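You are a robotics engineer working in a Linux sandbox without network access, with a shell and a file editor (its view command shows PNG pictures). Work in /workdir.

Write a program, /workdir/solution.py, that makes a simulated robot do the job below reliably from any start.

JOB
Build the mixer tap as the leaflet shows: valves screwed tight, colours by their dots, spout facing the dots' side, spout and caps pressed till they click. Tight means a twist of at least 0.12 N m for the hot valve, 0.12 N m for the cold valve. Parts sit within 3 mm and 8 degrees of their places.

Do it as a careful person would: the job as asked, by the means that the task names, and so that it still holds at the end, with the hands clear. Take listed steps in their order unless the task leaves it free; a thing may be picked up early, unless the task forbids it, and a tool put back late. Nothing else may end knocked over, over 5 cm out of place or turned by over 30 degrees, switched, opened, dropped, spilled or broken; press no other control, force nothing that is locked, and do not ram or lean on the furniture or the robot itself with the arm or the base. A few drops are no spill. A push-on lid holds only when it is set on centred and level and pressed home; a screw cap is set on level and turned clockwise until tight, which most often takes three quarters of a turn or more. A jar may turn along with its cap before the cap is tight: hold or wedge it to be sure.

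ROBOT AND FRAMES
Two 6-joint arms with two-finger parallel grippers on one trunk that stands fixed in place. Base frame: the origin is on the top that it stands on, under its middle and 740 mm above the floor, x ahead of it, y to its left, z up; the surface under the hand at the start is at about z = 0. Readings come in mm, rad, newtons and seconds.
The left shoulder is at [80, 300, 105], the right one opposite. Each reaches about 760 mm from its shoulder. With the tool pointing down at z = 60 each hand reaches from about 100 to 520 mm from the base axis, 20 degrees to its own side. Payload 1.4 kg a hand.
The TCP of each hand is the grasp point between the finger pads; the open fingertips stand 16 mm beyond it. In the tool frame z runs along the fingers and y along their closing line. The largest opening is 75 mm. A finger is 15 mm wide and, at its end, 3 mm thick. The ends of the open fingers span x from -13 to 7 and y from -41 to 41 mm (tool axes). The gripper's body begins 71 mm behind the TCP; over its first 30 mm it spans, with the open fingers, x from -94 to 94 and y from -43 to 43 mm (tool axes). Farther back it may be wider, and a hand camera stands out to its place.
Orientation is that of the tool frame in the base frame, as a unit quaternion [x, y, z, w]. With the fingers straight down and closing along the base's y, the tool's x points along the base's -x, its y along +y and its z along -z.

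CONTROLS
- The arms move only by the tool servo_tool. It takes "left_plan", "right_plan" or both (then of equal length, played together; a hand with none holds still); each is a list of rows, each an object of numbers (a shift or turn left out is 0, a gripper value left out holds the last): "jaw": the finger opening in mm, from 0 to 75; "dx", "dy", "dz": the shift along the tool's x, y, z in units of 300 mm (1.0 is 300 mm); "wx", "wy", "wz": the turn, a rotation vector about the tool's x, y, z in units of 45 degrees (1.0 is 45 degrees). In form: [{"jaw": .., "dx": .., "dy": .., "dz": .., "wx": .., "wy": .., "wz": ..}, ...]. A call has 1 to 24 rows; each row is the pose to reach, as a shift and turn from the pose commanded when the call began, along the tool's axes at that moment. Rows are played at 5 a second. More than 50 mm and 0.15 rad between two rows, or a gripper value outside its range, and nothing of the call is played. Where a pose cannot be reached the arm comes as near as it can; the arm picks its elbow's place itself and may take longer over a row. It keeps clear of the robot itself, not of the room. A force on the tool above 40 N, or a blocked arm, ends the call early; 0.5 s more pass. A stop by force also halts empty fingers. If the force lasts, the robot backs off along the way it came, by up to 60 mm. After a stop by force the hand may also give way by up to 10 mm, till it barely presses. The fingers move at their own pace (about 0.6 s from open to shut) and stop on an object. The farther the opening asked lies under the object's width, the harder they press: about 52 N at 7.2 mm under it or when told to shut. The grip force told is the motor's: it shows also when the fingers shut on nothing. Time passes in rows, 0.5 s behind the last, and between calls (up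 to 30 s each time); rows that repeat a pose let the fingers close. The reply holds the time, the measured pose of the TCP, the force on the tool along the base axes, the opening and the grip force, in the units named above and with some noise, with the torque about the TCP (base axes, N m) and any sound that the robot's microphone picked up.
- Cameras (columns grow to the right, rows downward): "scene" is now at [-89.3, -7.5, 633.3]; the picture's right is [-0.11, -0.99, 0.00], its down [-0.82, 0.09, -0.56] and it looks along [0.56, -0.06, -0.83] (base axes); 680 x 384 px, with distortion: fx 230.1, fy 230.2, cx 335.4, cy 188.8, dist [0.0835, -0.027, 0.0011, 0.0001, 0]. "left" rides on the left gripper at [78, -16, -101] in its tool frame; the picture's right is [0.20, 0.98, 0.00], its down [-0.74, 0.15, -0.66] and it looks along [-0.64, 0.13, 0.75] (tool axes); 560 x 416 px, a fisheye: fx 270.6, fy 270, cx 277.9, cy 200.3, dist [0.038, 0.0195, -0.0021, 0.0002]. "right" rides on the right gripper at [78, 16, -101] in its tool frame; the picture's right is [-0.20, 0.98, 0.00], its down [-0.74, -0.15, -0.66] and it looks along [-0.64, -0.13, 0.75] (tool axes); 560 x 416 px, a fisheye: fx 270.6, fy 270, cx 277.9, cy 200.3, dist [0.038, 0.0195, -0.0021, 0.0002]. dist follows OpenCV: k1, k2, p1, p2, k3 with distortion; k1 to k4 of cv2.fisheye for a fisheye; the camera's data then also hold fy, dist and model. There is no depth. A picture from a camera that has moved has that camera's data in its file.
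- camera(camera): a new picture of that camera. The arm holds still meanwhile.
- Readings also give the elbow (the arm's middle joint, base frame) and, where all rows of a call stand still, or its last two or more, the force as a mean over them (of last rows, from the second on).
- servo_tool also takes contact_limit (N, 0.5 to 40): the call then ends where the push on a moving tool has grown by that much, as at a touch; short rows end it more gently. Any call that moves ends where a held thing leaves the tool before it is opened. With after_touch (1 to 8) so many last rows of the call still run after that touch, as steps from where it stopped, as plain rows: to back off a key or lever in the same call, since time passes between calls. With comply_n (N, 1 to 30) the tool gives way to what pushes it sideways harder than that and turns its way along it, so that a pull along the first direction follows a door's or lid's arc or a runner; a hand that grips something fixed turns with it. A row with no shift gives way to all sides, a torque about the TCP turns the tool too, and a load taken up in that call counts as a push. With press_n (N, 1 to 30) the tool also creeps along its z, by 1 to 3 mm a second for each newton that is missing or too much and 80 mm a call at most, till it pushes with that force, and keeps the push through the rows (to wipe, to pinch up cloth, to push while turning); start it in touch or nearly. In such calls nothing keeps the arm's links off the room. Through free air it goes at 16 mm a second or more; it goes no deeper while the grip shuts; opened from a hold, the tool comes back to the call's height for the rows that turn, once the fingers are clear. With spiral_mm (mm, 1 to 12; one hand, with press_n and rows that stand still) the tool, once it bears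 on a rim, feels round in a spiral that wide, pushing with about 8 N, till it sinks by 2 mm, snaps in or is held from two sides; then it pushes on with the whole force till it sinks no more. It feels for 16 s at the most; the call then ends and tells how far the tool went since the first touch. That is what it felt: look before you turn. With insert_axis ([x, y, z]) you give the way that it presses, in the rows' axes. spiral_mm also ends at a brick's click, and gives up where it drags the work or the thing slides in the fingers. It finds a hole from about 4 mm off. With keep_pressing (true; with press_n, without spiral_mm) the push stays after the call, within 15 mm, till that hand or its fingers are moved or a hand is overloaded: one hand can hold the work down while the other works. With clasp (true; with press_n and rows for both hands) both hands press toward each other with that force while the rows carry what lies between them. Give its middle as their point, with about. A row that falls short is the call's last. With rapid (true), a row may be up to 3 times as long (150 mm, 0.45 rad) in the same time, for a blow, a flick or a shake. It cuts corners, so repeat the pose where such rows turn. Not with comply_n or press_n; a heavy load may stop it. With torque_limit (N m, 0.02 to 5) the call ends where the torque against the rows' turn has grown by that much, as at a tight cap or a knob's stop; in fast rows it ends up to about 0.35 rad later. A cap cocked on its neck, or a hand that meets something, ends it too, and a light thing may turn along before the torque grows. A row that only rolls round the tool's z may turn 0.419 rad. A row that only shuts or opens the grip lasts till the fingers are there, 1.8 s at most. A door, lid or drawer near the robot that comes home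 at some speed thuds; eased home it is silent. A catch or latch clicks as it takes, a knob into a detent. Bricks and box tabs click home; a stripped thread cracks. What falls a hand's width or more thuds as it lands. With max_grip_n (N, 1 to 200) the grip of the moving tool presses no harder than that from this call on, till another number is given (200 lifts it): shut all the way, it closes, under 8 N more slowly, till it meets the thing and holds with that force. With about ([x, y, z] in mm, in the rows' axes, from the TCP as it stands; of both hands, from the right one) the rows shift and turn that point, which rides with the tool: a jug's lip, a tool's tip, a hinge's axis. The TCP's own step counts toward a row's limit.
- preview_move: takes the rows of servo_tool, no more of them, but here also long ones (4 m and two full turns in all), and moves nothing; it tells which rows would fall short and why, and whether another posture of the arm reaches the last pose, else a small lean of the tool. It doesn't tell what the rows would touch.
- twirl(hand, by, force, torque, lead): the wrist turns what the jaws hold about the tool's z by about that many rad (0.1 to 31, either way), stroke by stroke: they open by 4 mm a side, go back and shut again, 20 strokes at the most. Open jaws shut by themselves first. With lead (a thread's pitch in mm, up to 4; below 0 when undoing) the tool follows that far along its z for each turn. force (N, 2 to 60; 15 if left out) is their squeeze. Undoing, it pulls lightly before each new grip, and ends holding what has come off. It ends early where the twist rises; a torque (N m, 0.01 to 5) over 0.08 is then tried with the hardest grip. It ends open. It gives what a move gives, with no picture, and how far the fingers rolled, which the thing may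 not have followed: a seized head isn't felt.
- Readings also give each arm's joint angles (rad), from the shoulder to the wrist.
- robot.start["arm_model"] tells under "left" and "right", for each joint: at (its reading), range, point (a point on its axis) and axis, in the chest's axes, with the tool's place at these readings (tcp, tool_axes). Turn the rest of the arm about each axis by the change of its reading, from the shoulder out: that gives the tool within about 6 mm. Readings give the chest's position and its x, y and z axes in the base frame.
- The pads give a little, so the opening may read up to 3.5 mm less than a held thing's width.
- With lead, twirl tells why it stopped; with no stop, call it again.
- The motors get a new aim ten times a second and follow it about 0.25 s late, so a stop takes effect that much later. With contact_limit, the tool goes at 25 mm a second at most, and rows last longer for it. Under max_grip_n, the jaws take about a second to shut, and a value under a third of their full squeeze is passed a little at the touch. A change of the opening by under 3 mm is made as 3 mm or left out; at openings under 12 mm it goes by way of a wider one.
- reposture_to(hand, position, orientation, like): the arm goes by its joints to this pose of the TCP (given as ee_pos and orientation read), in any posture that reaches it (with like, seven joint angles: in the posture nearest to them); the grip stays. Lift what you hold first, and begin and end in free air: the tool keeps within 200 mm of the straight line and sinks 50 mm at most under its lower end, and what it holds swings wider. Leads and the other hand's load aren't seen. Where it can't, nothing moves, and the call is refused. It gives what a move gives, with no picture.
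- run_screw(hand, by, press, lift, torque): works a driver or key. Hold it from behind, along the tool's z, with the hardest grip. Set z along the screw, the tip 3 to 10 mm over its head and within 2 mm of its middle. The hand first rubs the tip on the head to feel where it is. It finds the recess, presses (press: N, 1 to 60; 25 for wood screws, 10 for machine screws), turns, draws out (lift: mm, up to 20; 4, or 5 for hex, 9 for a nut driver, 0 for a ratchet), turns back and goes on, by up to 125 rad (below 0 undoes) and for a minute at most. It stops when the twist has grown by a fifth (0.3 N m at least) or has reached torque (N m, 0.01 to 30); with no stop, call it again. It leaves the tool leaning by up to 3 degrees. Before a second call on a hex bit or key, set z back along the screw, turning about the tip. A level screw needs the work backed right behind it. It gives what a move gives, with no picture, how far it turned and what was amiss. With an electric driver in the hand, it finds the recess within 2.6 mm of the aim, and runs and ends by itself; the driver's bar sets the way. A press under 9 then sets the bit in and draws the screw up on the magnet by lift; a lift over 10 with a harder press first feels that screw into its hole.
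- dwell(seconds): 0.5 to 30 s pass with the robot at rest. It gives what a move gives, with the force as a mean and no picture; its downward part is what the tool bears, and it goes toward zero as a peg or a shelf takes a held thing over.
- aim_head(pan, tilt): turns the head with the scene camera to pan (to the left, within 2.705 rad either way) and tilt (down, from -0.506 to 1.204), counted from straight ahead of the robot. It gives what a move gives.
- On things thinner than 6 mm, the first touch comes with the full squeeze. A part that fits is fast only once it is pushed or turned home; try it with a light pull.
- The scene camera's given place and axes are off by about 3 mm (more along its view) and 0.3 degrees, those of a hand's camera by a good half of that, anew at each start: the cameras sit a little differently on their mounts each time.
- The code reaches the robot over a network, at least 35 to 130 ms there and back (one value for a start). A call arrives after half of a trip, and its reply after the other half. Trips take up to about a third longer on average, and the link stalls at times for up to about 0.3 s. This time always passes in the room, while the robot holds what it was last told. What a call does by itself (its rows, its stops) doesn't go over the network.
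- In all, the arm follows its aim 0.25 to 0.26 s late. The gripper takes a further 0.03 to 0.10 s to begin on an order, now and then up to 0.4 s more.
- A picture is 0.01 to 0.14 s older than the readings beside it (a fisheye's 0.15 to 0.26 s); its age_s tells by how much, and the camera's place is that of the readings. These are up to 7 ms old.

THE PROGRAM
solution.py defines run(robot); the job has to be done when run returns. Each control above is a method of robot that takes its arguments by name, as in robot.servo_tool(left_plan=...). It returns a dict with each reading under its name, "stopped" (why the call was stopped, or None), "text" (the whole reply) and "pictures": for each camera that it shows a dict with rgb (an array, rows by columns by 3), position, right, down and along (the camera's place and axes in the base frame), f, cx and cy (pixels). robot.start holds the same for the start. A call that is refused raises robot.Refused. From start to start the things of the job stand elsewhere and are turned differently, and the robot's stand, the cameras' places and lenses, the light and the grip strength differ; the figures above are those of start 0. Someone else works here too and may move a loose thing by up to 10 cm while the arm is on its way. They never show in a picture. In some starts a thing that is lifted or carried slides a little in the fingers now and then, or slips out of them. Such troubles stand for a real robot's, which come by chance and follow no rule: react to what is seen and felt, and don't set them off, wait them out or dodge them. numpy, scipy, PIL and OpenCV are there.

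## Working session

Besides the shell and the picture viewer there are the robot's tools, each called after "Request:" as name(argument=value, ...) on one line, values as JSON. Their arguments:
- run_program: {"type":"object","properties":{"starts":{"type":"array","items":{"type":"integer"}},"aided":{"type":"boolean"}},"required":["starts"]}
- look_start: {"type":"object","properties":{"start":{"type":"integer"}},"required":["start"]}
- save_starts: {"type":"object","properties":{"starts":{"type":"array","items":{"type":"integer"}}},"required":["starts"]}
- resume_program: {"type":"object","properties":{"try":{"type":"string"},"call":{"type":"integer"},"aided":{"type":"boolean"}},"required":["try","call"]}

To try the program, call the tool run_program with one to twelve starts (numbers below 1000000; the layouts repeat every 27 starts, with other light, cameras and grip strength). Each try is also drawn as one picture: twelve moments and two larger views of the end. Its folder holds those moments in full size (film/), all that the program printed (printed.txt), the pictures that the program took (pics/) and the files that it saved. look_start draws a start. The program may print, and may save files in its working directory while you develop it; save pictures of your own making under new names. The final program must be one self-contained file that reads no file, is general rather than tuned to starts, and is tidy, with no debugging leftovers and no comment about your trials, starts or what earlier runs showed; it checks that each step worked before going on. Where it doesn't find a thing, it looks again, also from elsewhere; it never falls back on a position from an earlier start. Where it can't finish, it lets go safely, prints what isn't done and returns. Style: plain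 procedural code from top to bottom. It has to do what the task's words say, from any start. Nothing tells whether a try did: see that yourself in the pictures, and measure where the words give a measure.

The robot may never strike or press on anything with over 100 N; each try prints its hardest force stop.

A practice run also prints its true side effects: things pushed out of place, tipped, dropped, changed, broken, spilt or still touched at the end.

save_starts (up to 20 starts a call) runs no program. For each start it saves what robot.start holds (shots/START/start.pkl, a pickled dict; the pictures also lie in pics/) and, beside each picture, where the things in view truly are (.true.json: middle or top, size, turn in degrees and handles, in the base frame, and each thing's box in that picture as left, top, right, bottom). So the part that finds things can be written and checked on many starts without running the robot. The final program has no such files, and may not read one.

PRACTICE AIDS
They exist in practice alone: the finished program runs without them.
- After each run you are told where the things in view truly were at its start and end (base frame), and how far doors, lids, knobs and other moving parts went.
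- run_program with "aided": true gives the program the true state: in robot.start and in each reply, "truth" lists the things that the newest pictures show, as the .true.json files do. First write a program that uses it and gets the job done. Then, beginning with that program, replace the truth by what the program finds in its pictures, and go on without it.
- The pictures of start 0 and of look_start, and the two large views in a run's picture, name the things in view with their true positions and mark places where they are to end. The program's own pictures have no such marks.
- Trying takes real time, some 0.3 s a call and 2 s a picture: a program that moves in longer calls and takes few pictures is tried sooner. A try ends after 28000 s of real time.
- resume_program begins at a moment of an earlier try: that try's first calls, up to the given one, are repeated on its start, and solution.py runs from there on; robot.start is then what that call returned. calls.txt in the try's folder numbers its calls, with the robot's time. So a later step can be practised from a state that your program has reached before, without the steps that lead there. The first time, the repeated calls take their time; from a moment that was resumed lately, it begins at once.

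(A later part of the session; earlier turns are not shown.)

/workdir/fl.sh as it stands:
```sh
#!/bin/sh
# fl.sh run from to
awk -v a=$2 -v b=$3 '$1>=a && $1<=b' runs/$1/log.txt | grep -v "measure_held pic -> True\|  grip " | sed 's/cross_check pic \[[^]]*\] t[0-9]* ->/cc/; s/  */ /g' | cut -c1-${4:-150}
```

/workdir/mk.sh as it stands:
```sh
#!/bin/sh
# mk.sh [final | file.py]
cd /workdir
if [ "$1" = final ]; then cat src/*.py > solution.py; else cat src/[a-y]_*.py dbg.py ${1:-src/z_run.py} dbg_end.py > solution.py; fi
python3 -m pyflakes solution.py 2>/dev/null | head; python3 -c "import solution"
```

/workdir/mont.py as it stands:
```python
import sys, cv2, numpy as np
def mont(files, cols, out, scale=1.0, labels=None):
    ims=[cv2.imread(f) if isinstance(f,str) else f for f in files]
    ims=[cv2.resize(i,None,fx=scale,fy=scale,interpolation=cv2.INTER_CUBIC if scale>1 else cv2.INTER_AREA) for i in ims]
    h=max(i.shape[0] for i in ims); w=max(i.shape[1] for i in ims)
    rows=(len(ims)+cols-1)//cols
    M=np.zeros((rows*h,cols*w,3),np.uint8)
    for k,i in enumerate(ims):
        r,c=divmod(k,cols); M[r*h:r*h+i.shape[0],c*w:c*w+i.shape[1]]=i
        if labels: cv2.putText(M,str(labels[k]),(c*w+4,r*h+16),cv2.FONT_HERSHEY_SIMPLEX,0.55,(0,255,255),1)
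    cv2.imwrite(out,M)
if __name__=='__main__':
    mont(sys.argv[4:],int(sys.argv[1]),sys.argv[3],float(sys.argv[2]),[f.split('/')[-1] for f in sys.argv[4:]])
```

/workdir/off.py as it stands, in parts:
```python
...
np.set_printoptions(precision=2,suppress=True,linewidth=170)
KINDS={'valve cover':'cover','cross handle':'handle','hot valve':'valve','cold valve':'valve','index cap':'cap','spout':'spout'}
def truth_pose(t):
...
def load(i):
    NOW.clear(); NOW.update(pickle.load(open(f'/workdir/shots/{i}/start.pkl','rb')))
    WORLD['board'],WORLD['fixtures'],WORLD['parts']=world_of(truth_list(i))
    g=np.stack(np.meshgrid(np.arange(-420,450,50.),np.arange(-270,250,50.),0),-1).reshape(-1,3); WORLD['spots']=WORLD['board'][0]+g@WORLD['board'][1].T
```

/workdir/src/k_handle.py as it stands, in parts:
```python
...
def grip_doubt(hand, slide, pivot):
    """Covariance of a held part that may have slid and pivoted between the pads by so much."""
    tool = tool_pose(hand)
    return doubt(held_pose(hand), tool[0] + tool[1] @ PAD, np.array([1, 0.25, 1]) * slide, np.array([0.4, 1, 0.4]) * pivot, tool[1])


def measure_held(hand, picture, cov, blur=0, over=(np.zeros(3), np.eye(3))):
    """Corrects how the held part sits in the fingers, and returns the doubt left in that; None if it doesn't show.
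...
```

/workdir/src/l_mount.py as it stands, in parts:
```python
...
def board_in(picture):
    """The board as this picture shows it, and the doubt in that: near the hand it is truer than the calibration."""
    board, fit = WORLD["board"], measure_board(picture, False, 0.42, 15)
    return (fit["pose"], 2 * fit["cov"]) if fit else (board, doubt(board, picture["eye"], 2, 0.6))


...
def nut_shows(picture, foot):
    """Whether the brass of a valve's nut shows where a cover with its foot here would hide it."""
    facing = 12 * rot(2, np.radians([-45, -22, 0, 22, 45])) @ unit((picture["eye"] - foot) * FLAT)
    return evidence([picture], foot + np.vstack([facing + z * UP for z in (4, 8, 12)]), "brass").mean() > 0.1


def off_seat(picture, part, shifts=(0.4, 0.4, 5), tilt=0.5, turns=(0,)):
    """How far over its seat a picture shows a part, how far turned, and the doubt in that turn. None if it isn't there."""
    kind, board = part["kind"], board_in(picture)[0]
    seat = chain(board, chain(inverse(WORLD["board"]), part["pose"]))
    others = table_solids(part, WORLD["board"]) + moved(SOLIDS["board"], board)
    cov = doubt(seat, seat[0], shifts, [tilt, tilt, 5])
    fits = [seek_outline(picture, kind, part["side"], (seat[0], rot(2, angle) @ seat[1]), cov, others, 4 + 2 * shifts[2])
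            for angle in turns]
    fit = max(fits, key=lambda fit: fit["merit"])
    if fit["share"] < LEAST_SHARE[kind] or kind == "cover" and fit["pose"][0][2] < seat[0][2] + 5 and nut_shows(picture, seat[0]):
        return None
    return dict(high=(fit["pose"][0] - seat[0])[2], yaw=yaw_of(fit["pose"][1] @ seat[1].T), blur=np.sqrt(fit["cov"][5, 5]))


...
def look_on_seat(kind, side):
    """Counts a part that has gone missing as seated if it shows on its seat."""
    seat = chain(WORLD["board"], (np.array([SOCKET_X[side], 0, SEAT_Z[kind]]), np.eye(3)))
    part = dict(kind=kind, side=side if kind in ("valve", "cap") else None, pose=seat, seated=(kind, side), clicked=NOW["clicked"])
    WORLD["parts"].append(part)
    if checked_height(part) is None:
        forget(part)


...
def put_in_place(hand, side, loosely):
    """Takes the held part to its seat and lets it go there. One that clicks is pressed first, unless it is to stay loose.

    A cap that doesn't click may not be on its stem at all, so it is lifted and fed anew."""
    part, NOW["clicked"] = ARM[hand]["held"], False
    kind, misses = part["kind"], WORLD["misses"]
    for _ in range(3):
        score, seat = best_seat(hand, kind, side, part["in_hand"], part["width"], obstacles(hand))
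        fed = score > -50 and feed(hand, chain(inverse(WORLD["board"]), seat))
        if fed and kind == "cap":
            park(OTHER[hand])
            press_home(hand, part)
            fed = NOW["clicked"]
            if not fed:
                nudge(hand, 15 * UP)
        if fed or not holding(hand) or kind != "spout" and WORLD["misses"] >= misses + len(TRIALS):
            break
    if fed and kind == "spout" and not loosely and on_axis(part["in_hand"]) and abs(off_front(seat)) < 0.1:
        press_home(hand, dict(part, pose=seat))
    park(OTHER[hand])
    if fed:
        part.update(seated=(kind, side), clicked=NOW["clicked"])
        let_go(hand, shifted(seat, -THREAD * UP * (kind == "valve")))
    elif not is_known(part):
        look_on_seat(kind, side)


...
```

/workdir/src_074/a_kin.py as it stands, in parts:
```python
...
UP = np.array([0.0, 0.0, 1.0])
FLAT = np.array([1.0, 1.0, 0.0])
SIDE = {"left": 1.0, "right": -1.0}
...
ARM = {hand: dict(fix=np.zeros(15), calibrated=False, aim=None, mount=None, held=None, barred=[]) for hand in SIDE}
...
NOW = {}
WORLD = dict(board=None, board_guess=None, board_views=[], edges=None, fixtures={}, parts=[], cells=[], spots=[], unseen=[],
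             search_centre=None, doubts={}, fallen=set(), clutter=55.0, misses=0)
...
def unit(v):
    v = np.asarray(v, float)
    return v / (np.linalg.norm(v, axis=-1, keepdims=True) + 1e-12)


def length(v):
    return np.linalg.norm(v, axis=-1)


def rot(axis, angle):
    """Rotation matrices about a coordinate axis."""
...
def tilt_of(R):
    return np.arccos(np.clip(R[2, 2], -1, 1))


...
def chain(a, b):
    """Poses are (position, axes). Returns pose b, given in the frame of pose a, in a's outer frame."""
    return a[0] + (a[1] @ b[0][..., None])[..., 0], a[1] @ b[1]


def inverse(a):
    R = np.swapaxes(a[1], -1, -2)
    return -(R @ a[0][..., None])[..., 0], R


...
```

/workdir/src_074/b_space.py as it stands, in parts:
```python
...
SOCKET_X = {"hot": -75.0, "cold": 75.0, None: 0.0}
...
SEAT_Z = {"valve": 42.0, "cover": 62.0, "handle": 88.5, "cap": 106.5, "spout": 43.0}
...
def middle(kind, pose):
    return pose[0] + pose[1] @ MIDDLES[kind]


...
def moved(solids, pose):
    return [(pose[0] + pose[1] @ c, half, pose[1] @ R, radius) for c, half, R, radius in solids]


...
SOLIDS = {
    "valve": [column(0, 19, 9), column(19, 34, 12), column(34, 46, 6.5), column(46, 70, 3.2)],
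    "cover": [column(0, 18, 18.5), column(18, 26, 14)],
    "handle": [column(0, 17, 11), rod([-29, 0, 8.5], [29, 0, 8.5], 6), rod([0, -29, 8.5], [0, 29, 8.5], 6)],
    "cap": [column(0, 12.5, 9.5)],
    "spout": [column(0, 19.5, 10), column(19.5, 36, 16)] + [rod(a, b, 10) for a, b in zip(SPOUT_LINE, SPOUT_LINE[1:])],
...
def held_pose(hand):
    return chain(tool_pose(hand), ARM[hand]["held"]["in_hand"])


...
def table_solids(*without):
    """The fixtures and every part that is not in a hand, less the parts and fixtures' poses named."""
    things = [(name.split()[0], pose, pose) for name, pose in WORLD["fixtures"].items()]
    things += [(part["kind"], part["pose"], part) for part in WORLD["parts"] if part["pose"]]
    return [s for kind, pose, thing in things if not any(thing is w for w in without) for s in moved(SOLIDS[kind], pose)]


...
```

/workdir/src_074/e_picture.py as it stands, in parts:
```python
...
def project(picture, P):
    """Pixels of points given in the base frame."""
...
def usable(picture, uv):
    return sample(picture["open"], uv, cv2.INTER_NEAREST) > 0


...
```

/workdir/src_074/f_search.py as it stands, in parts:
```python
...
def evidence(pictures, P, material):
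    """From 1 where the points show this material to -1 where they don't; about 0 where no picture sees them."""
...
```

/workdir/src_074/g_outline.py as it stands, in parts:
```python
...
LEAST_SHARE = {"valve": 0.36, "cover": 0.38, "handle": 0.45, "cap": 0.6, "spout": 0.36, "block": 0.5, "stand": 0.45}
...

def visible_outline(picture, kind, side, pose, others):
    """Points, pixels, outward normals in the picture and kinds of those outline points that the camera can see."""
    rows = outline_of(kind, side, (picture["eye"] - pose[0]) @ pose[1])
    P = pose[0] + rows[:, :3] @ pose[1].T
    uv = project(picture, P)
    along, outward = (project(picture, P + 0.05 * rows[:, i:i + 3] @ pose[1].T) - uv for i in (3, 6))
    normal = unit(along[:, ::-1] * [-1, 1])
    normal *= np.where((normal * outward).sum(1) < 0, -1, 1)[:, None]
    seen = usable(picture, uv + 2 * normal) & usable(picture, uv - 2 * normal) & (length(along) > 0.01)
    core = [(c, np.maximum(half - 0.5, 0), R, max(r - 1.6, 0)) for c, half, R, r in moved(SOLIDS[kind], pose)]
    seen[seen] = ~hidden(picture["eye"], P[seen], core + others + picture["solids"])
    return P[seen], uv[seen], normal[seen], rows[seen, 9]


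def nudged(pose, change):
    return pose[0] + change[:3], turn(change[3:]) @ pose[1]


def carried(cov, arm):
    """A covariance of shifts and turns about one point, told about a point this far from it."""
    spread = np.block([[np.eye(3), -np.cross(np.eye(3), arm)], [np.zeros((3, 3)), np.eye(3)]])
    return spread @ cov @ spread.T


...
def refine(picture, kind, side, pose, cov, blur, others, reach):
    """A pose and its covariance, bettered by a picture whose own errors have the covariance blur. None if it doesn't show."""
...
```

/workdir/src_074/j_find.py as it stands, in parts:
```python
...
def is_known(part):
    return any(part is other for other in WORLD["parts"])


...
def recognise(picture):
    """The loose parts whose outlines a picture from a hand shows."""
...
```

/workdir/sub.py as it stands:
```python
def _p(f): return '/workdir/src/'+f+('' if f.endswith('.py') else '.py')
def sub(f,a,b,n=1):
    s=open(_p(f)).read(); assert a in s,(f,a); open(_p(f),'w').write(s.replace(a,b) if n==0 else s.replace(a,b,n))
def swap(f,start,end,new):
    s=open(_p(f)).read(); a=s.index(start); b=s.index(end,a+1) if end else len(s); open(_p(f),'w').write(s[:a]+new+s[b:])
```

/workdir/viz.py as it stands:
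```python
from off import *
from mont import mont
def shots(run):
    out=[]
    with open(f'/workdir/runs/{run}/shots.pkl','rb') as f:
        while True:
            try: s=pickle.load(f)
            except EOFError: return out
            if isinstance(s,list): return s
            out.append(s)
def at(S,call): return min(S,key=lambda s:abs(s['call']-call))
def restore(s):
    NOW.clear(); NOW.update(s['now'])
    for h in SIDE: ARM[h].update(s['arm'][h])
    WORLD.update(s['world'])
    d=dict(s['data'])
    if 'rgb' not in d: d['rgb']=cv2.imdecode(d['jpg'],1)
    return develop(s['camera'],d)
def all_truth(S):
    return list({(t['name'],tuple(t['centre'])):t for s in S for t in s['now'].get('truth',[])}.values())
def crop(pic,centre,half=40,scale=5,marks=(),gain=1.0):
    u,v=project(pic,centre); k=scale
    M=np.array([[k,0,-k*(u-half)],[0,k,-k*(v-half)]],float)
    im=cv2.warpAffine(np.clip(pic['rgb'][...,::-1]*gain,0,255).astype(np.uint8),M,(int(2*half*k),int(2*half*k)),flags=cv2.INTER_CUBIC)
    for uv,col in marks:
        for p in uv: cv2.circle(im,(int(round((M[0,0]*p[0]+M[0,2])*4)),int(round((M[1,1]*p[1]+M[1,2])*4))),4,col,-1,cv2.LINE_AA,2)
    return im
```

```bash
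cd /workdir; cat > ed.py <<'E'
from sub import *
sub('l_mount','''    facing = 12 * rot(2, np.radians([-45, -22, 0, 22, 45])) @ unit((picture["eye"] - foot) * FLAT)
    return evidence([picture], foot + np.vstack([facing + z * UP for z in (4, 8, 12)]), "brass").mean() > 0.1
''','''    facing = 9.5 * rot(2, np.radians([-45, -22, 0, 22, 45])) @ unit((picture["eye"] - foot) * FLAT)
    return evidence([picture], foot + np.vstack([facing + z * UP for z in (5, 9, 13)]), "brass").mean() > -0.1
''')
sub('l_mount','''    if fit["share"] < LEAST_SHARE[kind] or kind == "cover" and fit["pose"][0][2] < seat[0][2] + 5 and nut_shows(picture, seat[0]):
        return None
    return dict(high=(fit["pose"][0] - seat[0])[2], yaw''','''    high = (fit["pose"][0] - seat[0])[2]
    if fit["share"] < LEAST_SHARE[kind] or high < -5 and kind != "spout" or kind == "cover" and high < 5 and nut_shows(picture, seat[0]):
        return None
    return dict(high=high, yaw''')
sub('l_mount','''    elif not is_known(part):
        look_on_seat(kind, side)
''','''    elif not is_known(part) and length(WORLD["search_centre"] - seat_of(kind, side)[0] * FLAT) < 60:
        look_on_seat(kind, side)
''')
sub('l_mount','''    seat = chain(WORLD["board"], (np.array([SOCKET_X[side], 0, SEAT_Z[kind]]), np.eye(3)))
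    part = dict(kind=kind, side=side if kind in ("valve", "cap") else None, pose=seat, seated=(kind, side), clicked=NOW["clicked"])
''','''    part = dict(kind=kind, side=side if kind in ("valve", "cap") else None, pose=seat_of(kind, side), seated=(kind, side),
                clicked=NOW["clicked"])
''')
E
grep -n "SEAT_Z" src/*.py; ./fl.sh 075_start141 532 700 170 | head -120
```

```text
src/b_space.py:8:SEAT_Z = {"valve": 42.0, "cover": 62.0, "handle": 88.5, "cap": 106.5, "spout": 43.0}
src/c_plan.py:148:    seats = chain(WORLD["board"], (np.tile([SOCKET_X[side], 0, SEAT_Z[kind] + 5 * (kind == "valve")], (len(turns), 1)), rot(2, turns)))
src/l_mount.py:310:    seat = chain(WORLD["board"], (np.array([SOCKET_X[side], 0, SEAT_Z[kind]]), np.eye(3)))
src/l_mount.py:337:    foot = board[0] + board[1] @ [SOCKET_X[side], 0, SEAT_Z["valve"]] + np.reshape(high, (-1, 1)) * UP
 532 off_seat pic handle [309.5 96.6 88.5] t0 -> [-0.62, -0.027, 0.4] 
 532 mount -> True 
 532 parts [' spout [ 328.6 -100.9 7. ] t0', 'cold cap [445.3 421.7 0.1] t0', 'hot cap [184. 69.4 0.9] t0']
 532 mount cap hot
 532 plan_for [hot cap [184. 69.4 0.9] t0] hot -> [hot cap [184. 69.4 0.9] t0, plan left w19 j37 s-0.4 tool [181.4 74. 20.2] lean 20] 
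 532 pick_up hot cap [184. 69.4 0.9] t0 plan left w19 j37 s-0.4 tool [181.4 74. 20.2] lean 20
 534 refit pic hot cap [184. 69.4 0.9] t0 -> True 
 540 lower left [179.9 71.9 21. ] t160 6 [-0.2 0.3 0.9] 8 -> True at [178.8 72.2 20.4] F [ 1.3 -0.4 0.5] w 37.0
 544 measure_held -> True shift [-1.2 -0.2 -0.4] turn [ 0.1 -0.1 -0.1]
 544 pick_up -> True 
 544 put_in_place left hot False
 544 feed left [-75. 0. 106.5] t0
 548 observe own -> sd 2.1 b0.5 foot [-73.5 1.8 122.5] t0.7 y150.2 [-70.6 1.1 130. ] y-42 t1
 550 watch -> True eye [ 98. 175. 98.]
 551 observe oth -> sd 0.9 b2.5 foot [-73.1 1.7 123.2] t0.4 y150.2 [-71.3 1.8 130. ] y-42 t1
 554 observe own -> sd 1.9 b0.5 foot [-77.5 1.8 117.8] t12.9 y149.8 [-72.7 0.4 126. ] y-42 t1
 555 observe oth -> sd 0.9 b2.4 foot [-75.5 0.9 118.8] t6.5 y149.8 [-72.7 0.4 126. ] y-42 t1
 560 lower left [411. 202.2 129.2] t167 -> True at [410.8 202. 127.9] F [ 3.5 -0.4 1.3] w 17.5
 565 lower left [411. 202.2 122.7] t167 3 -> False at [410.6 201.2 123.3] F [-0.3 0. 13. ] w 17.5
 568 observe own -> sd 2.5 b0.4 foot [-68.8 -2.1 108.3] t5.3 y149.9 [-72.7 0.4 115. ] y-42 t6
 569 observe oth -> None b2.5 foot [-68.8 -2.1 108.3] t5.3 y149.9 [-72.7 0.4 115. ] y-42 t6
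 569 nudge_up
 572 observe own -> None b0.4 foot [-65.8 -3.3 121.1] t3.3 y149.8 [-72.7 0.4 124. ] y-42 t6
 573 observe oth -> None b2.5 foot [-65.8 -3.3 121.1] t3.3 y149.8 [-72.7 0.4 124. ] y-42 t6
 576 observe own -> None b0.5 foot [-75.3 -0.2 118.6] t0.3 y149.9 [-81.2 3.2 122. ] y-42 t3
 577 observe oth -> None b2.7 foot [-75.3 -0.2 118.6] t0.3 y149.9 [-81.2 3.2 122. ] y-42 t3
 579 watch -> True eye [ 80. 34. 316.]
 580 observe oth -> None b0.3 foot [-75.5 -0.1 118.8] t0.2 y149.9 [-81.2 3.2 122. ] y-42 t3
 585 lower left [418.1 204.9 125.3] t164 -> False at [417.9 204.3 128.5] F [-0.5 0.7 7. ] w 17.5
 588 observe own -> None b0.4 foot [-74.2 -0.6 115.4] t0.3 y150.2 [-80.5 2.5 119. ] y-41 t2
 589 observe oth -> None b0.3 foot [-74.2 -0.6 115.4] t0.3 y150.2 [-80.5 2.5 119. ] y-41 t2
 589 nudge_up
 592 observe own -> None b0.5 foot [-74.4 -0.4 121.1] t0.4 y150.2 [-80.5 2.5 128. ] y-42 t3
 593 observe oth -> None b0.3 foot [-74.4 -0.4 121.1] t0.4 y150.2 [-80.5 2.5 128. ] y-42 t3
 594 watch -> True eye [100. -8. 365.]
 595 observe oth -> None b0.4 foot [-74.3 -0.4 121.2] t0.4 y150.2 [-80.5 2.5 128. ] y-42 t3
 596 watch -> True eye [146. -15. 350.]
 597 observe oth -> None b0.4 foot [-74.4 -0.3 121.2] t0.4 y150.2 [-80.5 2.5 128. ] y-42 t3
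 602 lower left [417.9 204.7 128.1] t164 -> True at [418. 204.5 128.5] F [-2. 0.4 -1.2] w 17.5
 605 lower left [417.8 204.7 121.6] t164 3 -> False at [417.9 203.7 127.1] F [ 0.1 -0.2 16.5] w 17.5
 608 observe own -> None b0.5 foot [-73.5 0.4 111.9] t0.4 y150.3 [-79.8 3.2 118. ] y-41 t3
 609 observe oth -> None b0.4 foot [-73.5 0.4 111.9] t0.4 y150.3 [-79.8 3.2 118. ] y-41 t3
 609 nudge_up
 612 observe own -> sd 2.3 b0.5 foot [-79.1 2.4 123.1] t2.6 y150.3 [-79.8 3.2 128. ] y-41 t4
 613 observe oth -> sd 2.0 b0.4 foot [-79.8 2.9 122.8] t2.1 y150.4 [-79.8 3.2 128. ] y-41 t4
 615 watch -> True eye [ 56. 116. 240.]
 616 observe oth -> sd 0.9 b0.3 foot [-81.6 3.6 121.5] t1.5 y150.3 [-79.8 3.2 128. ] y-41 t4
 620 observe own -> sd 1.6 b0.5 foot [-77.4 2.9 117.2] t30.8 y149.9 [-71.3 0.3 126. ] y-42 t3
 621 observe oth -> None b0.3 foot [-77.4 2.9 117.2] t30.8 y149.9 [-71.3 0.3 126. ] y-42 t3
 624 watch -> True eye [-14. 230. 147.]
 625 observe oth -> None b2.2 foot [-77.2 2.8 117.2] t30.8 y149.9 [-71.3 0.3 126. ] y-42 t3
 625 feed -> False 
 626 feed left [-75. 0. 106.5] t0
 630 observe own -> sd 1.2 b0.3 foot [-77. -1.1 125.2] t27.3 y-134.7 [-74.1 0.4 132. ] y30 t33
 631 observe oth -> None b2.3 foot [-77. -1.1 125.2] t27.3 y-134.7 [-74.1 0.4 132. ] y30 t33
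 631 feed -> False 
 632 feed left [-75. 0. 106.5] t0
 636 observe own -> sd 0.6 b0.3 foot [-74.1 0. 121.5] t0.2 y-119.7 [-72.7 -1.1 129. ] y36 t60
 637 observe oth -> None b1.9 foot [-74.1 0. 121.5] t0.2 y-119.7 [-72.7 -1.1 129. ] y36 t60
 642 lower left [414.7 210.2 127.7] t139 -> False at [414.8 208.7 131.8] F [1.1 0.7 3.1] w 17.5
 646 lower left [413.3 211.6 121.2] t139 3 -> False at [416.5 203.9 126.8] F [-0.4 0. 7.1] w 17.5
 649 observe own -> sd 0.6 b0.3 foot [-72.2 8.3 112.2] t1.2 y-119.9 [-70.6 6.7 120. ] y34 t62
 650 observe oth -> None b1.9 foot [-72.2 8.3 112.2] t1.2 y-119.9 [-70.6 6.7 120. ] y34 t62
 650 nudge_up
 654 observe own -> sd 0.5 b0.3 foot [-74.4 4.3 120.6] t0.3 y-119.8 [-72.7 3.2 127. ] y36 t60
 655 observe oth -> None b1.9 foot [-74.4 4.3 120.6] t0.3 y-119.8 [-72.7 3.2 127. ] y36 t60
 657 observe own -> sd 0.4 b0.3 foot [-74.9 -1.5 119.3] t0.2 y-120.1 [-72.7 -2.5 126. ] y36 t60
 658 observe oth -> None b1.9 foot [-74.9 -1.5 119.3] t0.2 y-120.1 [-72.7 -2.5 126. ] y36 t60
 663 lower left [412. 213. 126.7] t140 -> False at [411.8 212. 131.9] F [1.5 0.9 3.8] w 17.5
 666 lower left [413.1 211.3 120.2] t140 3 -> False at [413. 209.3 129.7] F [-1.7 2.8 7.6] w 17.5
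 669 observe own -> sd 0.6 b0.3 foot [-73.2 3.9 115.2] t1.5 y-120.2 [-71.3 3.2 122. ] y35 t61
 670 observe oth -> None b1.9 foot [-73.2 3.9 115.2] t1.5 y-120.2 [-71.3 3.2 122. ] y35 t61
 670 nudge_up
 675 observe own -> sd 0.8 b0.3 foot [-74.5 -0. 123.8] t1.6 y-119.8 [-72.7 -1.1 129. ] y36 t60
 676 observe oth -> None b2.2 foot [-74.5 -0. 123.8] t1.6 y-119.8 [-72.7 -1.1 129. ] y36 t60
 681 lower left [413.1 208.5 126.2] t141 -> False at [413.1 207.6 132. ] F [-2.1 -0.4 3. ] w 17.5
 685 lower left [413.5 210.5 119.7] t141 3 -> False at [415.5 203.9 127.3] F [-0.9 -1.2 5.2] w 17.5
 688 observe own -> sd 0.7 b0.3 foot [-71.2 8.1 113.4] t1.7 y-120.1 [-69.2 6.7 120. ] y37 t60
 689 observe oth -> None b2.2 foot [-71.2 8.1 113.4] t1.7 y-120.1 [-69.2 6.7 120. ] y37 t60
 689 nudge_up
 694 observe own -> sd 0.7 b0.3 foot [-72.9 5.4 120.4] t2.1 y-119.9 [-70.6 5.3 126. ] y38 t58
 695 observe oth -> None b2.2 foot [-72.9 5.4 120.4] t2.1 y-119.9 [-70.6 5.3 126. ] y38 t58
 698 observe own -> sd 0.5 b0.3 foot [-76.2 -0.5 119.4] t0.8 y-120.0 [-74.1 -1.1 124. ] y37 t60
 699 observe oth -> None b2.0 foot [-76.2 -0.5 119.4] t0.8 y-120.0 [-74.1 -1.1 124. ] y37 t60
```

```bash
cd /workdir; cat >> ed.py <<'E'
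sub('l_mount','''def look_on_seat(kind, side):''','''def seat_of(kind, side):
    return chain(WORLD["board"], (np.array([SOCKET_X[side], 0, SEAT_Z[kind]]), np.eye(3)))


def look_on_seat(kind, side):''')
sub('l_mount','''    foot = board[0] + board[1] @ [SOCKET_X[side], 0, SEAT_Z["valve"]] + np.reshape(high, (-1, 1)) * UP''','''    foot = board[0] + board[1] @ [SOCKET_X[side], 0, SEAT_Z["valve"]] + np.reshape(high, (-1, 1)) * UP''')
E
python3 ed.py; ./mk.sh; cat > os5.py <<'E'
from viz import *
S=shots(sys.argv[1]); ims=[];lab=[]
for c in map(int,sys.argv[2:]):
    s=at(S,c); pic=restore(s); h=[h for h in SIDE if ARM[h]['held']][0]; p=ARM[h]['held']; pose=held_pose(h)
    P,uv,n,k=visible_outline(pic,p['kind'],p['side'],pose,[])
    ims.append(crop(pic,middle(p['kind'],pose),50,3,[(uv,(0,255,0))])); lab.append(s['call'])
mont(ims,4,'v/a.png',1,lab)
E
python3 os5.py 075_start141 544 548 554 568 572 576 588 612 620 630 636 649
```

```text
(no output)
```

View /workdir/v/a.png

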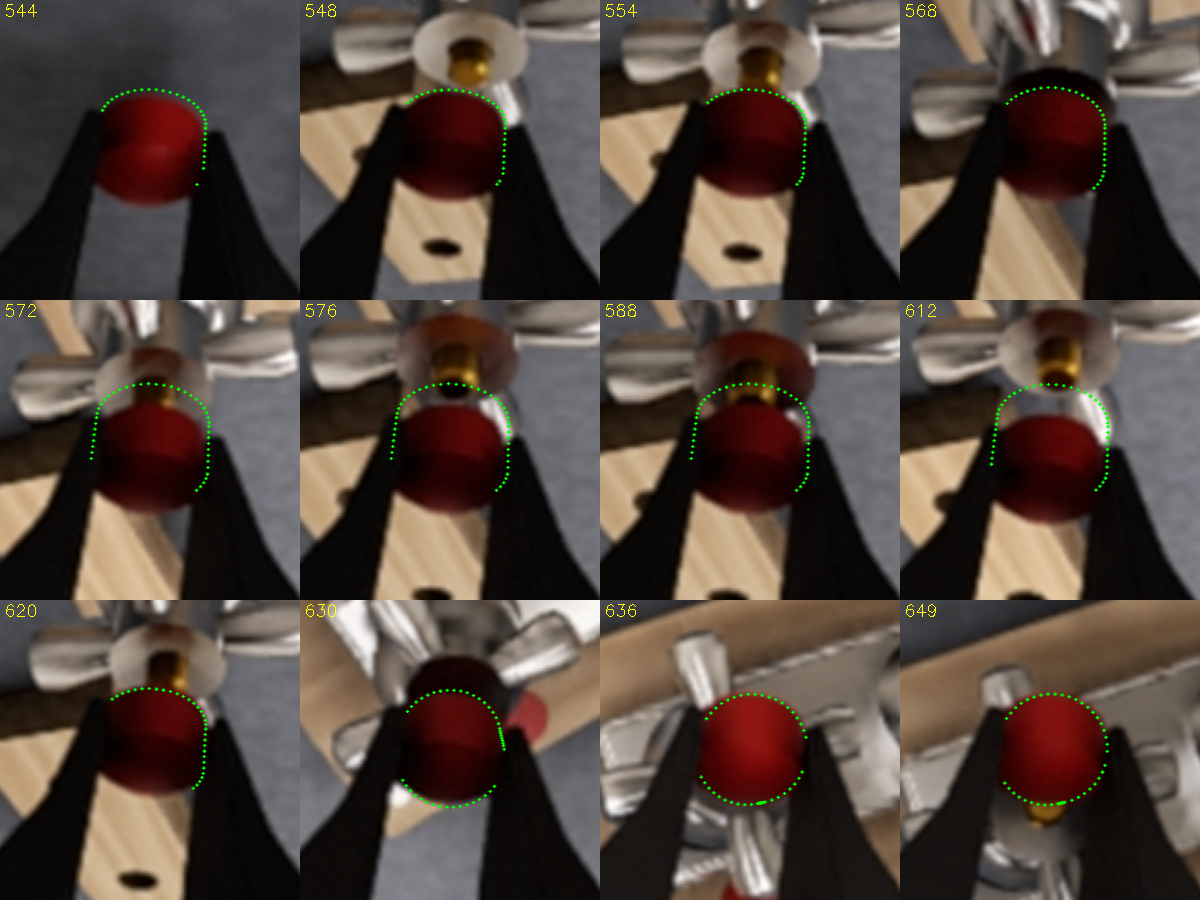

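```bash
cd /workdir; grep -n '"cap"' src/b_space.py src/e_picture.py; grep -n "def hidden" -A14 src/*.py; cat > cp1.py <<'E'
from viz import *
import off
SRC0=open('src/g_outline.py').read()
a=SRC0.index('def visible_outline'); b=SRC0.index('def nudged')
old=SRC0[a:b]; new=old.replace('core + others','core * (kind != "%s") + others'%sys.argv[1])
K=sys.argv[1]; name={'cap':'index cap','cover':'valve cover'}[K]
out=[]
for run in sys.argv[3:]:
    for s in shots(run):
        hs=[h for h in SIDE if s['arm'][h]['held'] and s['arm'][h]['held']['kind']==K]
        if not hs or s['camera']=='scene' or 'feed' not in s['tag']: continue
        h=hs[0]; pic=restore(s); p=ARM[h]['held']=dict(ARM[h]['held']); g=p['in_hand']
        T=[t for t in NOW.get('truth',[]) if t['name']==name and length(np.array(t['centre'])-middle(K,held_pose(h)))<22]
        if not T: continue
        seen,blur=board_in(pic); board=seen
        row=dict(run=run,call=s['call'],own=s['camera']==h,tt=T[0]['tilt'],t0=np.degrees(tilt_of(held_pose(h)[1])))
        for v,code in(('old',old),('new',new)):
            exec(code,off.__dict__); p['in_hand']=g
            cov=grip_doubt(h,2.5,3); bl=carried(blur,held_pose(h)[0]-seen[0])
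            f=off.refine(pic,K,p['side'],held_pose(h),cov,bl,table_solids(),10)
            r=off.measure_held(h,pic,cov,bl)
            row[v]=dict(first=f is not None,share=f and f['share'],any=r is not None,t=np.degrees(tilt_of(held_pose(h)[1])),
                c=chain(inverse(seen),(middle(K,held_pose(h)),np.eye(3)))[0])
        row['true']=np.array(T[0]['centre']); row['board']=WORLD['board']; row['all']=NOW['truth']
        out.append(row)
pickle.dump(out,open(sys.argv[2],'wb'))
E
(timeout 560 python3 cp1.py cap /tmp/cA.pkl $(ls runs | grep -E "^075") > /tmp/a.txt 2>&1 &) ; timeout 560 python3 cp1.py cap /tmp/cB.pkl $(ls runs | grep -E "^074") ; sleep 20; cat /tmp/a.txt
```

```text
src/b_space.py:7:STEPS = [(kind, side) for kind in ("valve", "cover", "handle", "cap") for side in ("hot", "cold")] + [("spout", None)]
src/b_space.py:8:SEAT_Z = {"valve": 42.0, "cover": 62.0, "handle": 88.5, "cap": 106.5, "spout": 43.0}
src/b_space.py:15:MIDDLES = {"valve": 35 * UP, "cover": 13 * UP, "handle": 8.5 * UP, "cap": 6 * UP, "spout": np.array([0, -35, 80.0])}
src/b_space.py:17:ON_SIDE = {"cover": (18.3, 90), "cap": (9.3, 90), "spout": (12.7, 93)}
src/b_space.py:68:    "cap": [column(0, 12.5, 9.5)],
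src/b_space.py:83:    "cap": np.array([[x, y, 6, 6] for x, y in ((4, 0), (-4, 0), (0, 4), (0, -4))], float),
src/e_picture.py:36:def hidden(eye, P, solids, start=2.5):
src/e_picture.py-37-    """Which points have a solid between them and the eye."""
src/e_picture.py-38-    span = length(eye - P)
src/e_picture.py-39-    rays, hit = unit(eye - P), np.zeros(len(P), bool)
src/e_picture.py-40-    for shape in solids:
src/e_picture.py-41-        size = length(shape[1] + shape[3] * FLAT)
src/e_picture.py-42-        t = ((shape[0] - P) * rays).sum(-1)
src/e_picture.py-43-        k = np.nonzero(~hit & (length(P + t[:, None] * rays - shape[0]) < size) & (t > -size))[0]
src/e_picture.py-44-        t = np.maximum(t[k] - size, start)
src/e_picture.py-45-        for _ in range(14):
src/e_picture.py-46-            if not len(k):
src/e_picture.py-47-                break
src/e_picture.py-48-            gap = solid_distance(shape, P[k] + t[:, None] * rays[k])
src/e_picture.py-49-            hit[k[(gap < 0.05) & (t < span[k])]] = True
src/e_picture.py-50-            going = (gap >= 0.05) & (gap < 3 * size)
```

```bash
cd /workdir; sleep 15; cat > cp2.py <<'E'
import pickle,numpy as np,sys
np.set_printoptions(precision=2,suppress=True,linewidth=200)
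D=sum([pickle.load(open(f,'rb')) for f in sys.argv[1:]],[])
D=[d for d in D if abs(d['t0']-d['tt'])<10]
for own in (True,False):
    A=[d for d in D if d['own']==own]
    for v in('old','new'):
        B=[d for d in A if d[v]['any']]
        print('own',own,v,len(A),'first',sum(d[v]['first'] for d in A),'any',len(B),'share',np.percentile([d[v]['share'] for d in A if d[v]['first']],[2,10,50,90]),
          'tilt err',np.percentile([abs(d[v]['t']-d['tt']) for d in B],[50,75,90,97,100]))
        E=[]
        for d in B:
            # true board from seated covers
            C=[np.array(t['centre'][:2],float) for t in d['all'] if t['name']=='valve cover' and t['centre'][2]>70]
            if not C: continue
            c=min(C,key=lambda c:np.linalg.norm(c-d['true'][:2])); rel=(d['true'][:2]-c)@d['board'][1][:2,:2]
            e=d[v]['c'].copy(); e[0]-=75*np.sign(e[0]); E.append(np.r_[np.linalg.norm(e[:2]-rel),e[2]-d['true'][2]])
        E=np.array(E); print('     lateral',np.percentile(E[:,0],[50,75,90,97,100]),'z',np.percentile(E[:,1],[3,25,50,75,97]))
E
python3 cp2.py /tmp/cA.pkl /tmp/cB.pkl
```

```text
own True old 161 first 140 any 144 share [0.64 0.68 0.82 0.9 ] tilt err [ 0.65  0.94  1.72  3.48 27.51]
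     lateral [1.14 1.67 2.39 3.59 5.63] z [-3.3  -1.98 -1.36 -0.74  0.28]
own True new 161 first 146 any 155 share [0.63 0.69 0.82 0.88] tilt err [0.62 1.18 1.84 2.37 8.37]
     lateral [1.1  1.61 2.36 3.08 3.68] z [-2.4  -1.66 -1.06 -0.51  0.28]
own False old 124 first 100 any 100 share [0.62 0.66 0.83 0.92] tilt err [0.64 1.12 1.57 2.87 3.45]
     lateral [1.77 2.57 3.75 4.2  4.81] z [-3.2  -1.72 -1.09  0.16  2.65]
own False new 124 first 101 any 101 share [0.62 0.65 0.81 0.9 ] tilt err [0.61 1.05 1.48 2.75 3.58]
     lateral [1.7  2.47 3.74 3.97 4.81] z [-3.15 -1.69 -1.    0.26  2.65]
```

```bash
cd /workdir; (timeout 560 python3 cp1.py cover /tmp/dA.pkl $(ls runs | grep -E "^075") > /tmp/a.txt 2>&1 &) ; timeout 560 python3 cp1.py cover /tmp/dB.pkl $(ls runs | grep -E "^074") ; sleep 25; python3 - <<'E'
import pickle,numpy as np
np.set_printoptions(precision=2,suppress=True,linewidth=200)
D=sum([pickle.load(open(f,'rb')) for f in ('/tmp/dA.pkl','/tmp/dB.pkl')],[])
for own in (True,False):
    A=[d for d in D if d['own']==own]
    for v in('old','new'):
        B=[d for d in A if d[v]['any']]
        if B: print('own',own,v,len(A),'first',sum(d[v]['first'] for d in A),'any',len(B),'share',np.percentile([d[v]['share'] for d in A if d[v]['first']],[2,10,50,90]),
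          'tilt err',np.percentile([abs(d[v]['t']-d['tt']) for d in B],[50,75,90,97,100]),'z',np.percentile([d[v]['c'][2]-d['true'][2] for d in B],[3,25,50,75,97]))
E
```

```text
own True old 156 first 156 any 156 share [0.62 0.65 0.7  0.75] tilt err [0.61 0.81 1.29 1.56 1.9 ] z [-1.96 -1.15 -0.71 -0.34  0.27]
own True new 156 first 156 any 156 share [0.58 0.61 0.67 0.73] tilt err [0.6  0.93 1.58 1.98 2.99] z [-1.95 -1.15 -0.7  -0.23  0.63]
```

```bash
cd /workdir; cat > ed.py <<'E'
from sub import *
sub('g_outline','''for c, half, R, r in moved(SOLIDS[kind], pose)]
    seen[seen]''','''for c, half, R, r in moved(SOLIDS[kind], pose) if kind != "cap"]
    seen[seen]''')
E
python3 ed.py; ./mk.sh; cat > cp3.py <<'E'
from viz import *
out=[]
for run in sys.argv[2:]:
    n=0
    for s in shots(run):
        if s['camera']=='scene' or not s['arm'][s['camera']]['calibrated'] or not s['tag'].endswith(('look_at','pick_up')) or any(s['arm'][h]['held'] for h in SIDE): continue
        T=[t for t in s['now'].get('truth',[]) if t['name']=='index cap' and t['centre'][2]<10]
        if not T: continue
        pic=restore(s)
        T=[t for t in T if length(np.array(t['centre'])-pic['eye'])<400 and usable(pic,project(pic,np.array(t['centre'],float)[None]))[0]]
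        if not T: continue
        n+=1
        if n>9: break
        F=[p for p in recognise(pic) if p['kind']=='cap']
        for t in T:
            e=[middle('cap',p['pose'])-t['centre'] for p in F]; e=min(e,key=length) if e else None
            out.append((run,s['call'],length(np.array(t['centre'])-pic['eye']),e if e is not None and length(e)<20 else None,len(F)))
pickle.dump(out,open(sys.argv[1],'wb'))
E
(SRC=src_074 timeout 560 python3 cp3.py /tmp/rA.pkl $(ls runs | grep -E "^075") > /tmp/a.txt 2>&1 &) ; timeout 560 python3 cp3.py /tmp/rB.pkl $(ls runs | grep -E "^075") ; sleep 15; cat /tmp/a.txt; python3 - <<'E'
import pickle,numpy as np
for f in('A','B'):
    D=pickle.load(open('/tmp/r%s.pkl'%f,'rb')); E=np.array([d[3] for d in D if d[3] is not None])
    print(len(D),len(E),sum(d[4] for d in D),np.percentile(np.linalg.norm(E[:,:2],axis=1),[50,75,90,100]).round(1),E.mean(0).round(2))
E
```

```text
99 94 102 [ 2.8  3.9  5.6 14.8] [ 0.69 -0.27  0.09]
99 95 103 [ 2.8  3.8  5.6 14.8] [ 0.67 -0.28  0.13]
```

```bash
cd /workdir; ./fl.sh 075_start145 485 640 230 | grep -v "^ *[0-9]* *lower\|PRESS\| -> None *$\|^ *[0-9]* *drag handle\|pick_up handle"
```

```text
 485 off_seat pic handle [310.5 164.9 88.5] t0 -> [-0.56, -0.016, 0.5] 
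 485 mount -> True 
 485 parts [' spout [ 220.8 -138.3 7. ] t0', 'hot cap [72.6 80.2 -0. ] t0', 'cold cap [409.3 308.4 -0. ] t0', ' handle [ 151.2 -246.4 -0.3] t0']
 485 mount handle cold
 485 plan_for [ handle [ 151.2 -246.4 -0.3] t0] cold -> [ handle [ 151.2 -246.4 -0.3] t0, plan left drag s2.7 g1.6 tool [ 151.8 -240.6 31.9] lean 26 y_z -0.38 shift [ 43.5 -11.6 0. ]] 
 488 refit pic handle [ 151.2 -246.4 -0.3] t0 -> True 
 488 plan_for [ handle [ 161.6 -256.8 0.1] t0] cold -> [ handle [ 161.6 -256.8 0.1] t0, plan left drag s2.3 g1.4 tool [ 163.1 -250.4 32. ] lean 29 y_z -0.42 shift [ 39. -22.5 0. ]] 
 490 refit pic handle [ 161.6 -256.8 0.1] t0 -> True 
 502 inspect handle [ 200.5 -279.3 0.1] t0
 507 look_at [ 200.5 -279.2 8.6] 150 240 handle [ 200.5 -279.3 0.1] t0 -> pic 
 511 look_at [367.3 -89.2 0. ] 240 330 -> pic 
 511 inspect handle [ 155.4 -251. -0.2] t0
 515 look_at [ 155.4 -251. 8.3] 150 240 handle [ 155.4 -251. -0.2] t0 -> pic 
 515 plan_for [ handle [ 149.6 -247.4 -0.4] t1] cold -> [ handle [ 149.6 -247.4 -0.4] t1, plan left drag s2.8 g1.8 tool [ 151.6 -240.9 31.5] lean 31 y_z -0.42 shift [ 69.3 -40. 0. ]] 
 520 refit pic handle [ 149.6 -247.4 -0.4] t1 -> True 
 520 plan_for [ handle [ 165.2 -263.5 0.4] t1] cold -> [ handle [ 165.2 -263.5 0.4] t1, plan right drag s2.6 g1.5 tool [ 162.8 -262.3 33.3] lean 1 y_z 0.02 shift [45. 0. 0.]] 
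 525 refit pic handle [ 165.2 -263.5 0.4] t1 -> True 
 525 plan_for [ handle [ 152.7 -250.1 -4.6] t1] cold -> [ handle [ 152.7 -250.1 -4.6] t1, plan left drag s2.9 g1.7 tool [ 154.3 -244.3 27.6] lean 27 y_z -0.37 shift [ 43.5 -11.6 0. ]] 
 530 refit pic handle [ 152.7 -250.1 -4.6] t1 -> True 
 530 plan_for [ handle [ 163.8 -261.1 -1.5] t1] cold -> [ handle [ 163.8 -261.1 -1.5] t1, plan right drag s2.6 g1.5 tool [ 161.1 -259.3 31.5] lean 0 y_z 0.00 shift [ 43.5 -11.6 0. ]] 
 535 refit pic handle [ 163.8 -261.1 -1.5] t1 -> True 
 535 plan_for [ handle [ 151.5 -248.8 -1.9] t1] cold -> [ handle [ 151.5 -248.8 -1.9] t1, plan left drag s2.9 g1.7 tool [ 152.3 -243.2 30.4] lean 24 y_z -0.35 shift [ 43.5 -11.6 0. ]] 
 540 refit pic handle [ 151.5 -248.8 -1.9] t1 -> True 
 540 plan_for [ handle [ 163. -259. 0.4] t1] cold -> [ handle [ 163. -259. 0.4] t1, plan right drag s2.5 g1.5 tool [ 160.2 -257.2 33.4] lean 0 y_z 0.00 shift [ 43.5 -11.6 0. ]] 
 545 refit pic handle [ 163. -259. 0.4] t1 -> True 
 545 plan_for [ handle [ 152.4 -250. -2.9] t2] cold -> [ handle [ 152.4 -250. -2.9] t2, plan left drag s2.9 g1.7 tool [ 153.2 -244.3 29.5] lean 25 y_z -0.34 shift [ 43.5 -11.6 0. ]] 
 550 refit pic handle [ 152.4 -250. -2.9] t2 -> True 
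 550 plan_for [ handle [ 165. -258.9 -0.3] t2] cold -> [ handle [ 165. -258.9 -0.3] t2, plan right drag s2.7 g1.4 tool [ 162. -257.1 32.7] lean 0 y_z 0.00 shift [ 43.5 -11.6 0. ]] 
 555 refit pic handle [ 165. -258.9 -0.3] t2 -> True 
 555 plan_for [ handle [ 151.3 -249.4 -2.1] t2] cold -> [ handle [ 151.3 -249.4 -2.1] t2, plan left drag s2.8 g1.7 tool [ 153.1 -243.3 30. ] lean 28 y_z -0.38 shift [ 43.5 -11.6 0. ]] 
 560 refit pic handle [ 151.3 -249.4 -2.1] t2 -> True 
 560 plan_for [ handle [ 161.5 -259.7 0.9] t2] cold -> [ handle [ 161.5 -259.7 0.9] t2, plan left drag s2.6 g1.6 tool [ 163.1 -253.2 33. ] lean 30 y_z -0.40 shift [ 43.5 -11.6 0. ]] 
 562 refit pic handle [ 161.5 -259.7 0.9] t2 -> True 
 574 inspect handle [ 205. -271.4 0.9] t2
 579 look_at [ 204.8 -271.1 9.4] 150 240 handle [ 205. -271.4 0.9] t2 -> pic 
 581 look_at [ 204.8 -271.1 9.4] 200 300.00 handle [ 205. -271.4 0.9] t2 -> pic 
 581 plan_for [ handle [ 178.2 -265.4 -0.5] t0] cold -> [ handle [ 178.2 -265.4 -0.5] t0, plan right drag s1.9 g1.0 tool [ 175.8 -263.8 32.5] lean 0 y_z 0.00 shift [19.3 5.2 0. ]] 
 583 refit pic handle [ 178.2 -265.4 -0.5] t0 -> True 
 592 inspect handle [ 197.5 -260.2 -0.5] t0
 594 look_at [ 197.5 -260.2 8. ] 150 240 handle [ 197.5 -260.2 -0.5] t0 -> pic 
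 594 plan_for [ handle [ 182.2 -265.1 -0.3] t0] cold -> [ handle [ 182.2 -265.1 -0.3] t0, plan left w30 j48 s-2.7 tool [ 186.8 -260.2 17.9] lean 38] 
 599 refit pic handle [ 182.2 -265.1 -0.3] t0 -> True 
 599 pick_up -> False 
 599 plan_for [ handle [ 177.7 -278.4 4.4] t1] cold -> [ handle [ 177.7 -278.4 4.4] t1, plan right drag s2.2 g1.1 tool [ 175.2 -276.4 37.4] lean 0 y_z 0.01 shift [45. 0. 0.]] 
 604 refit pic handle [ 177.7 -278.4 4.4] t1 -> True 
 604 plan_for [ handle [ 180.5 -263.9 1.9] t1] cold -> [ handle [ 180.5 -263.9 1.9] t1, plan left w30 j48 s-2.7 tool [ 185.2 -259. 20.1] lean 38] 
 609 refit pic handle [ 180.5 -263.9 1.9] t1 -> True 
 609 pick_up -> False 
 609 plan_for [ handle [ 179.6 -277.5 4.5] t2] cold -> [ handle [ 179.6 -277.5 4.5] t2, plan left w30 j48 s-2.7 tool [ 184.9 -272.5 21.5] lean 47] 
 611 refit pic handle [ 179.6 -277.5 4.5] t2 -> True 
 626 pick_up -> False 
 626 plan_for [ handle [ 160.7 -297.8 -0.5] t0] cold -> [ handle [ 160.7 -297.8 -0.5] t0, plan left drag s0.2 g1.0 tool [ 165.9 -289.4 29.7] lean 48 y_z -0.46 shift [ -0. -45. 0.]] 
 628 refit pic handle [ 160.7 -297.8 -0.5] t0 -> False 
 628 plan_for [ handle [ 193.3 -283.6 -0.4] t0] cold -> [ handle [ 193.3 -283.6 -0.4] t0, plan right drag s4.5 g2.5 tool [ 189.6 -282.3 32.7] lean 6 y_z 0.11 shift [80. 0. 0.]] 
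 633 refit pic handle [ 193.3 -283.6 -0.4] t0 -> True 
 633 plan_for [ handle [ 180.1 -262.2 -0.7] t1] cold -> [ handle [ 180.1 -262.2 -0.7] t1, plan right w30 j48 s-2.9 tool [ 177.1 -259.4 18.4] lean 9] 
 635 refit pic handle [ 180.1 -262.2 -0.7] t1 -> True 
```

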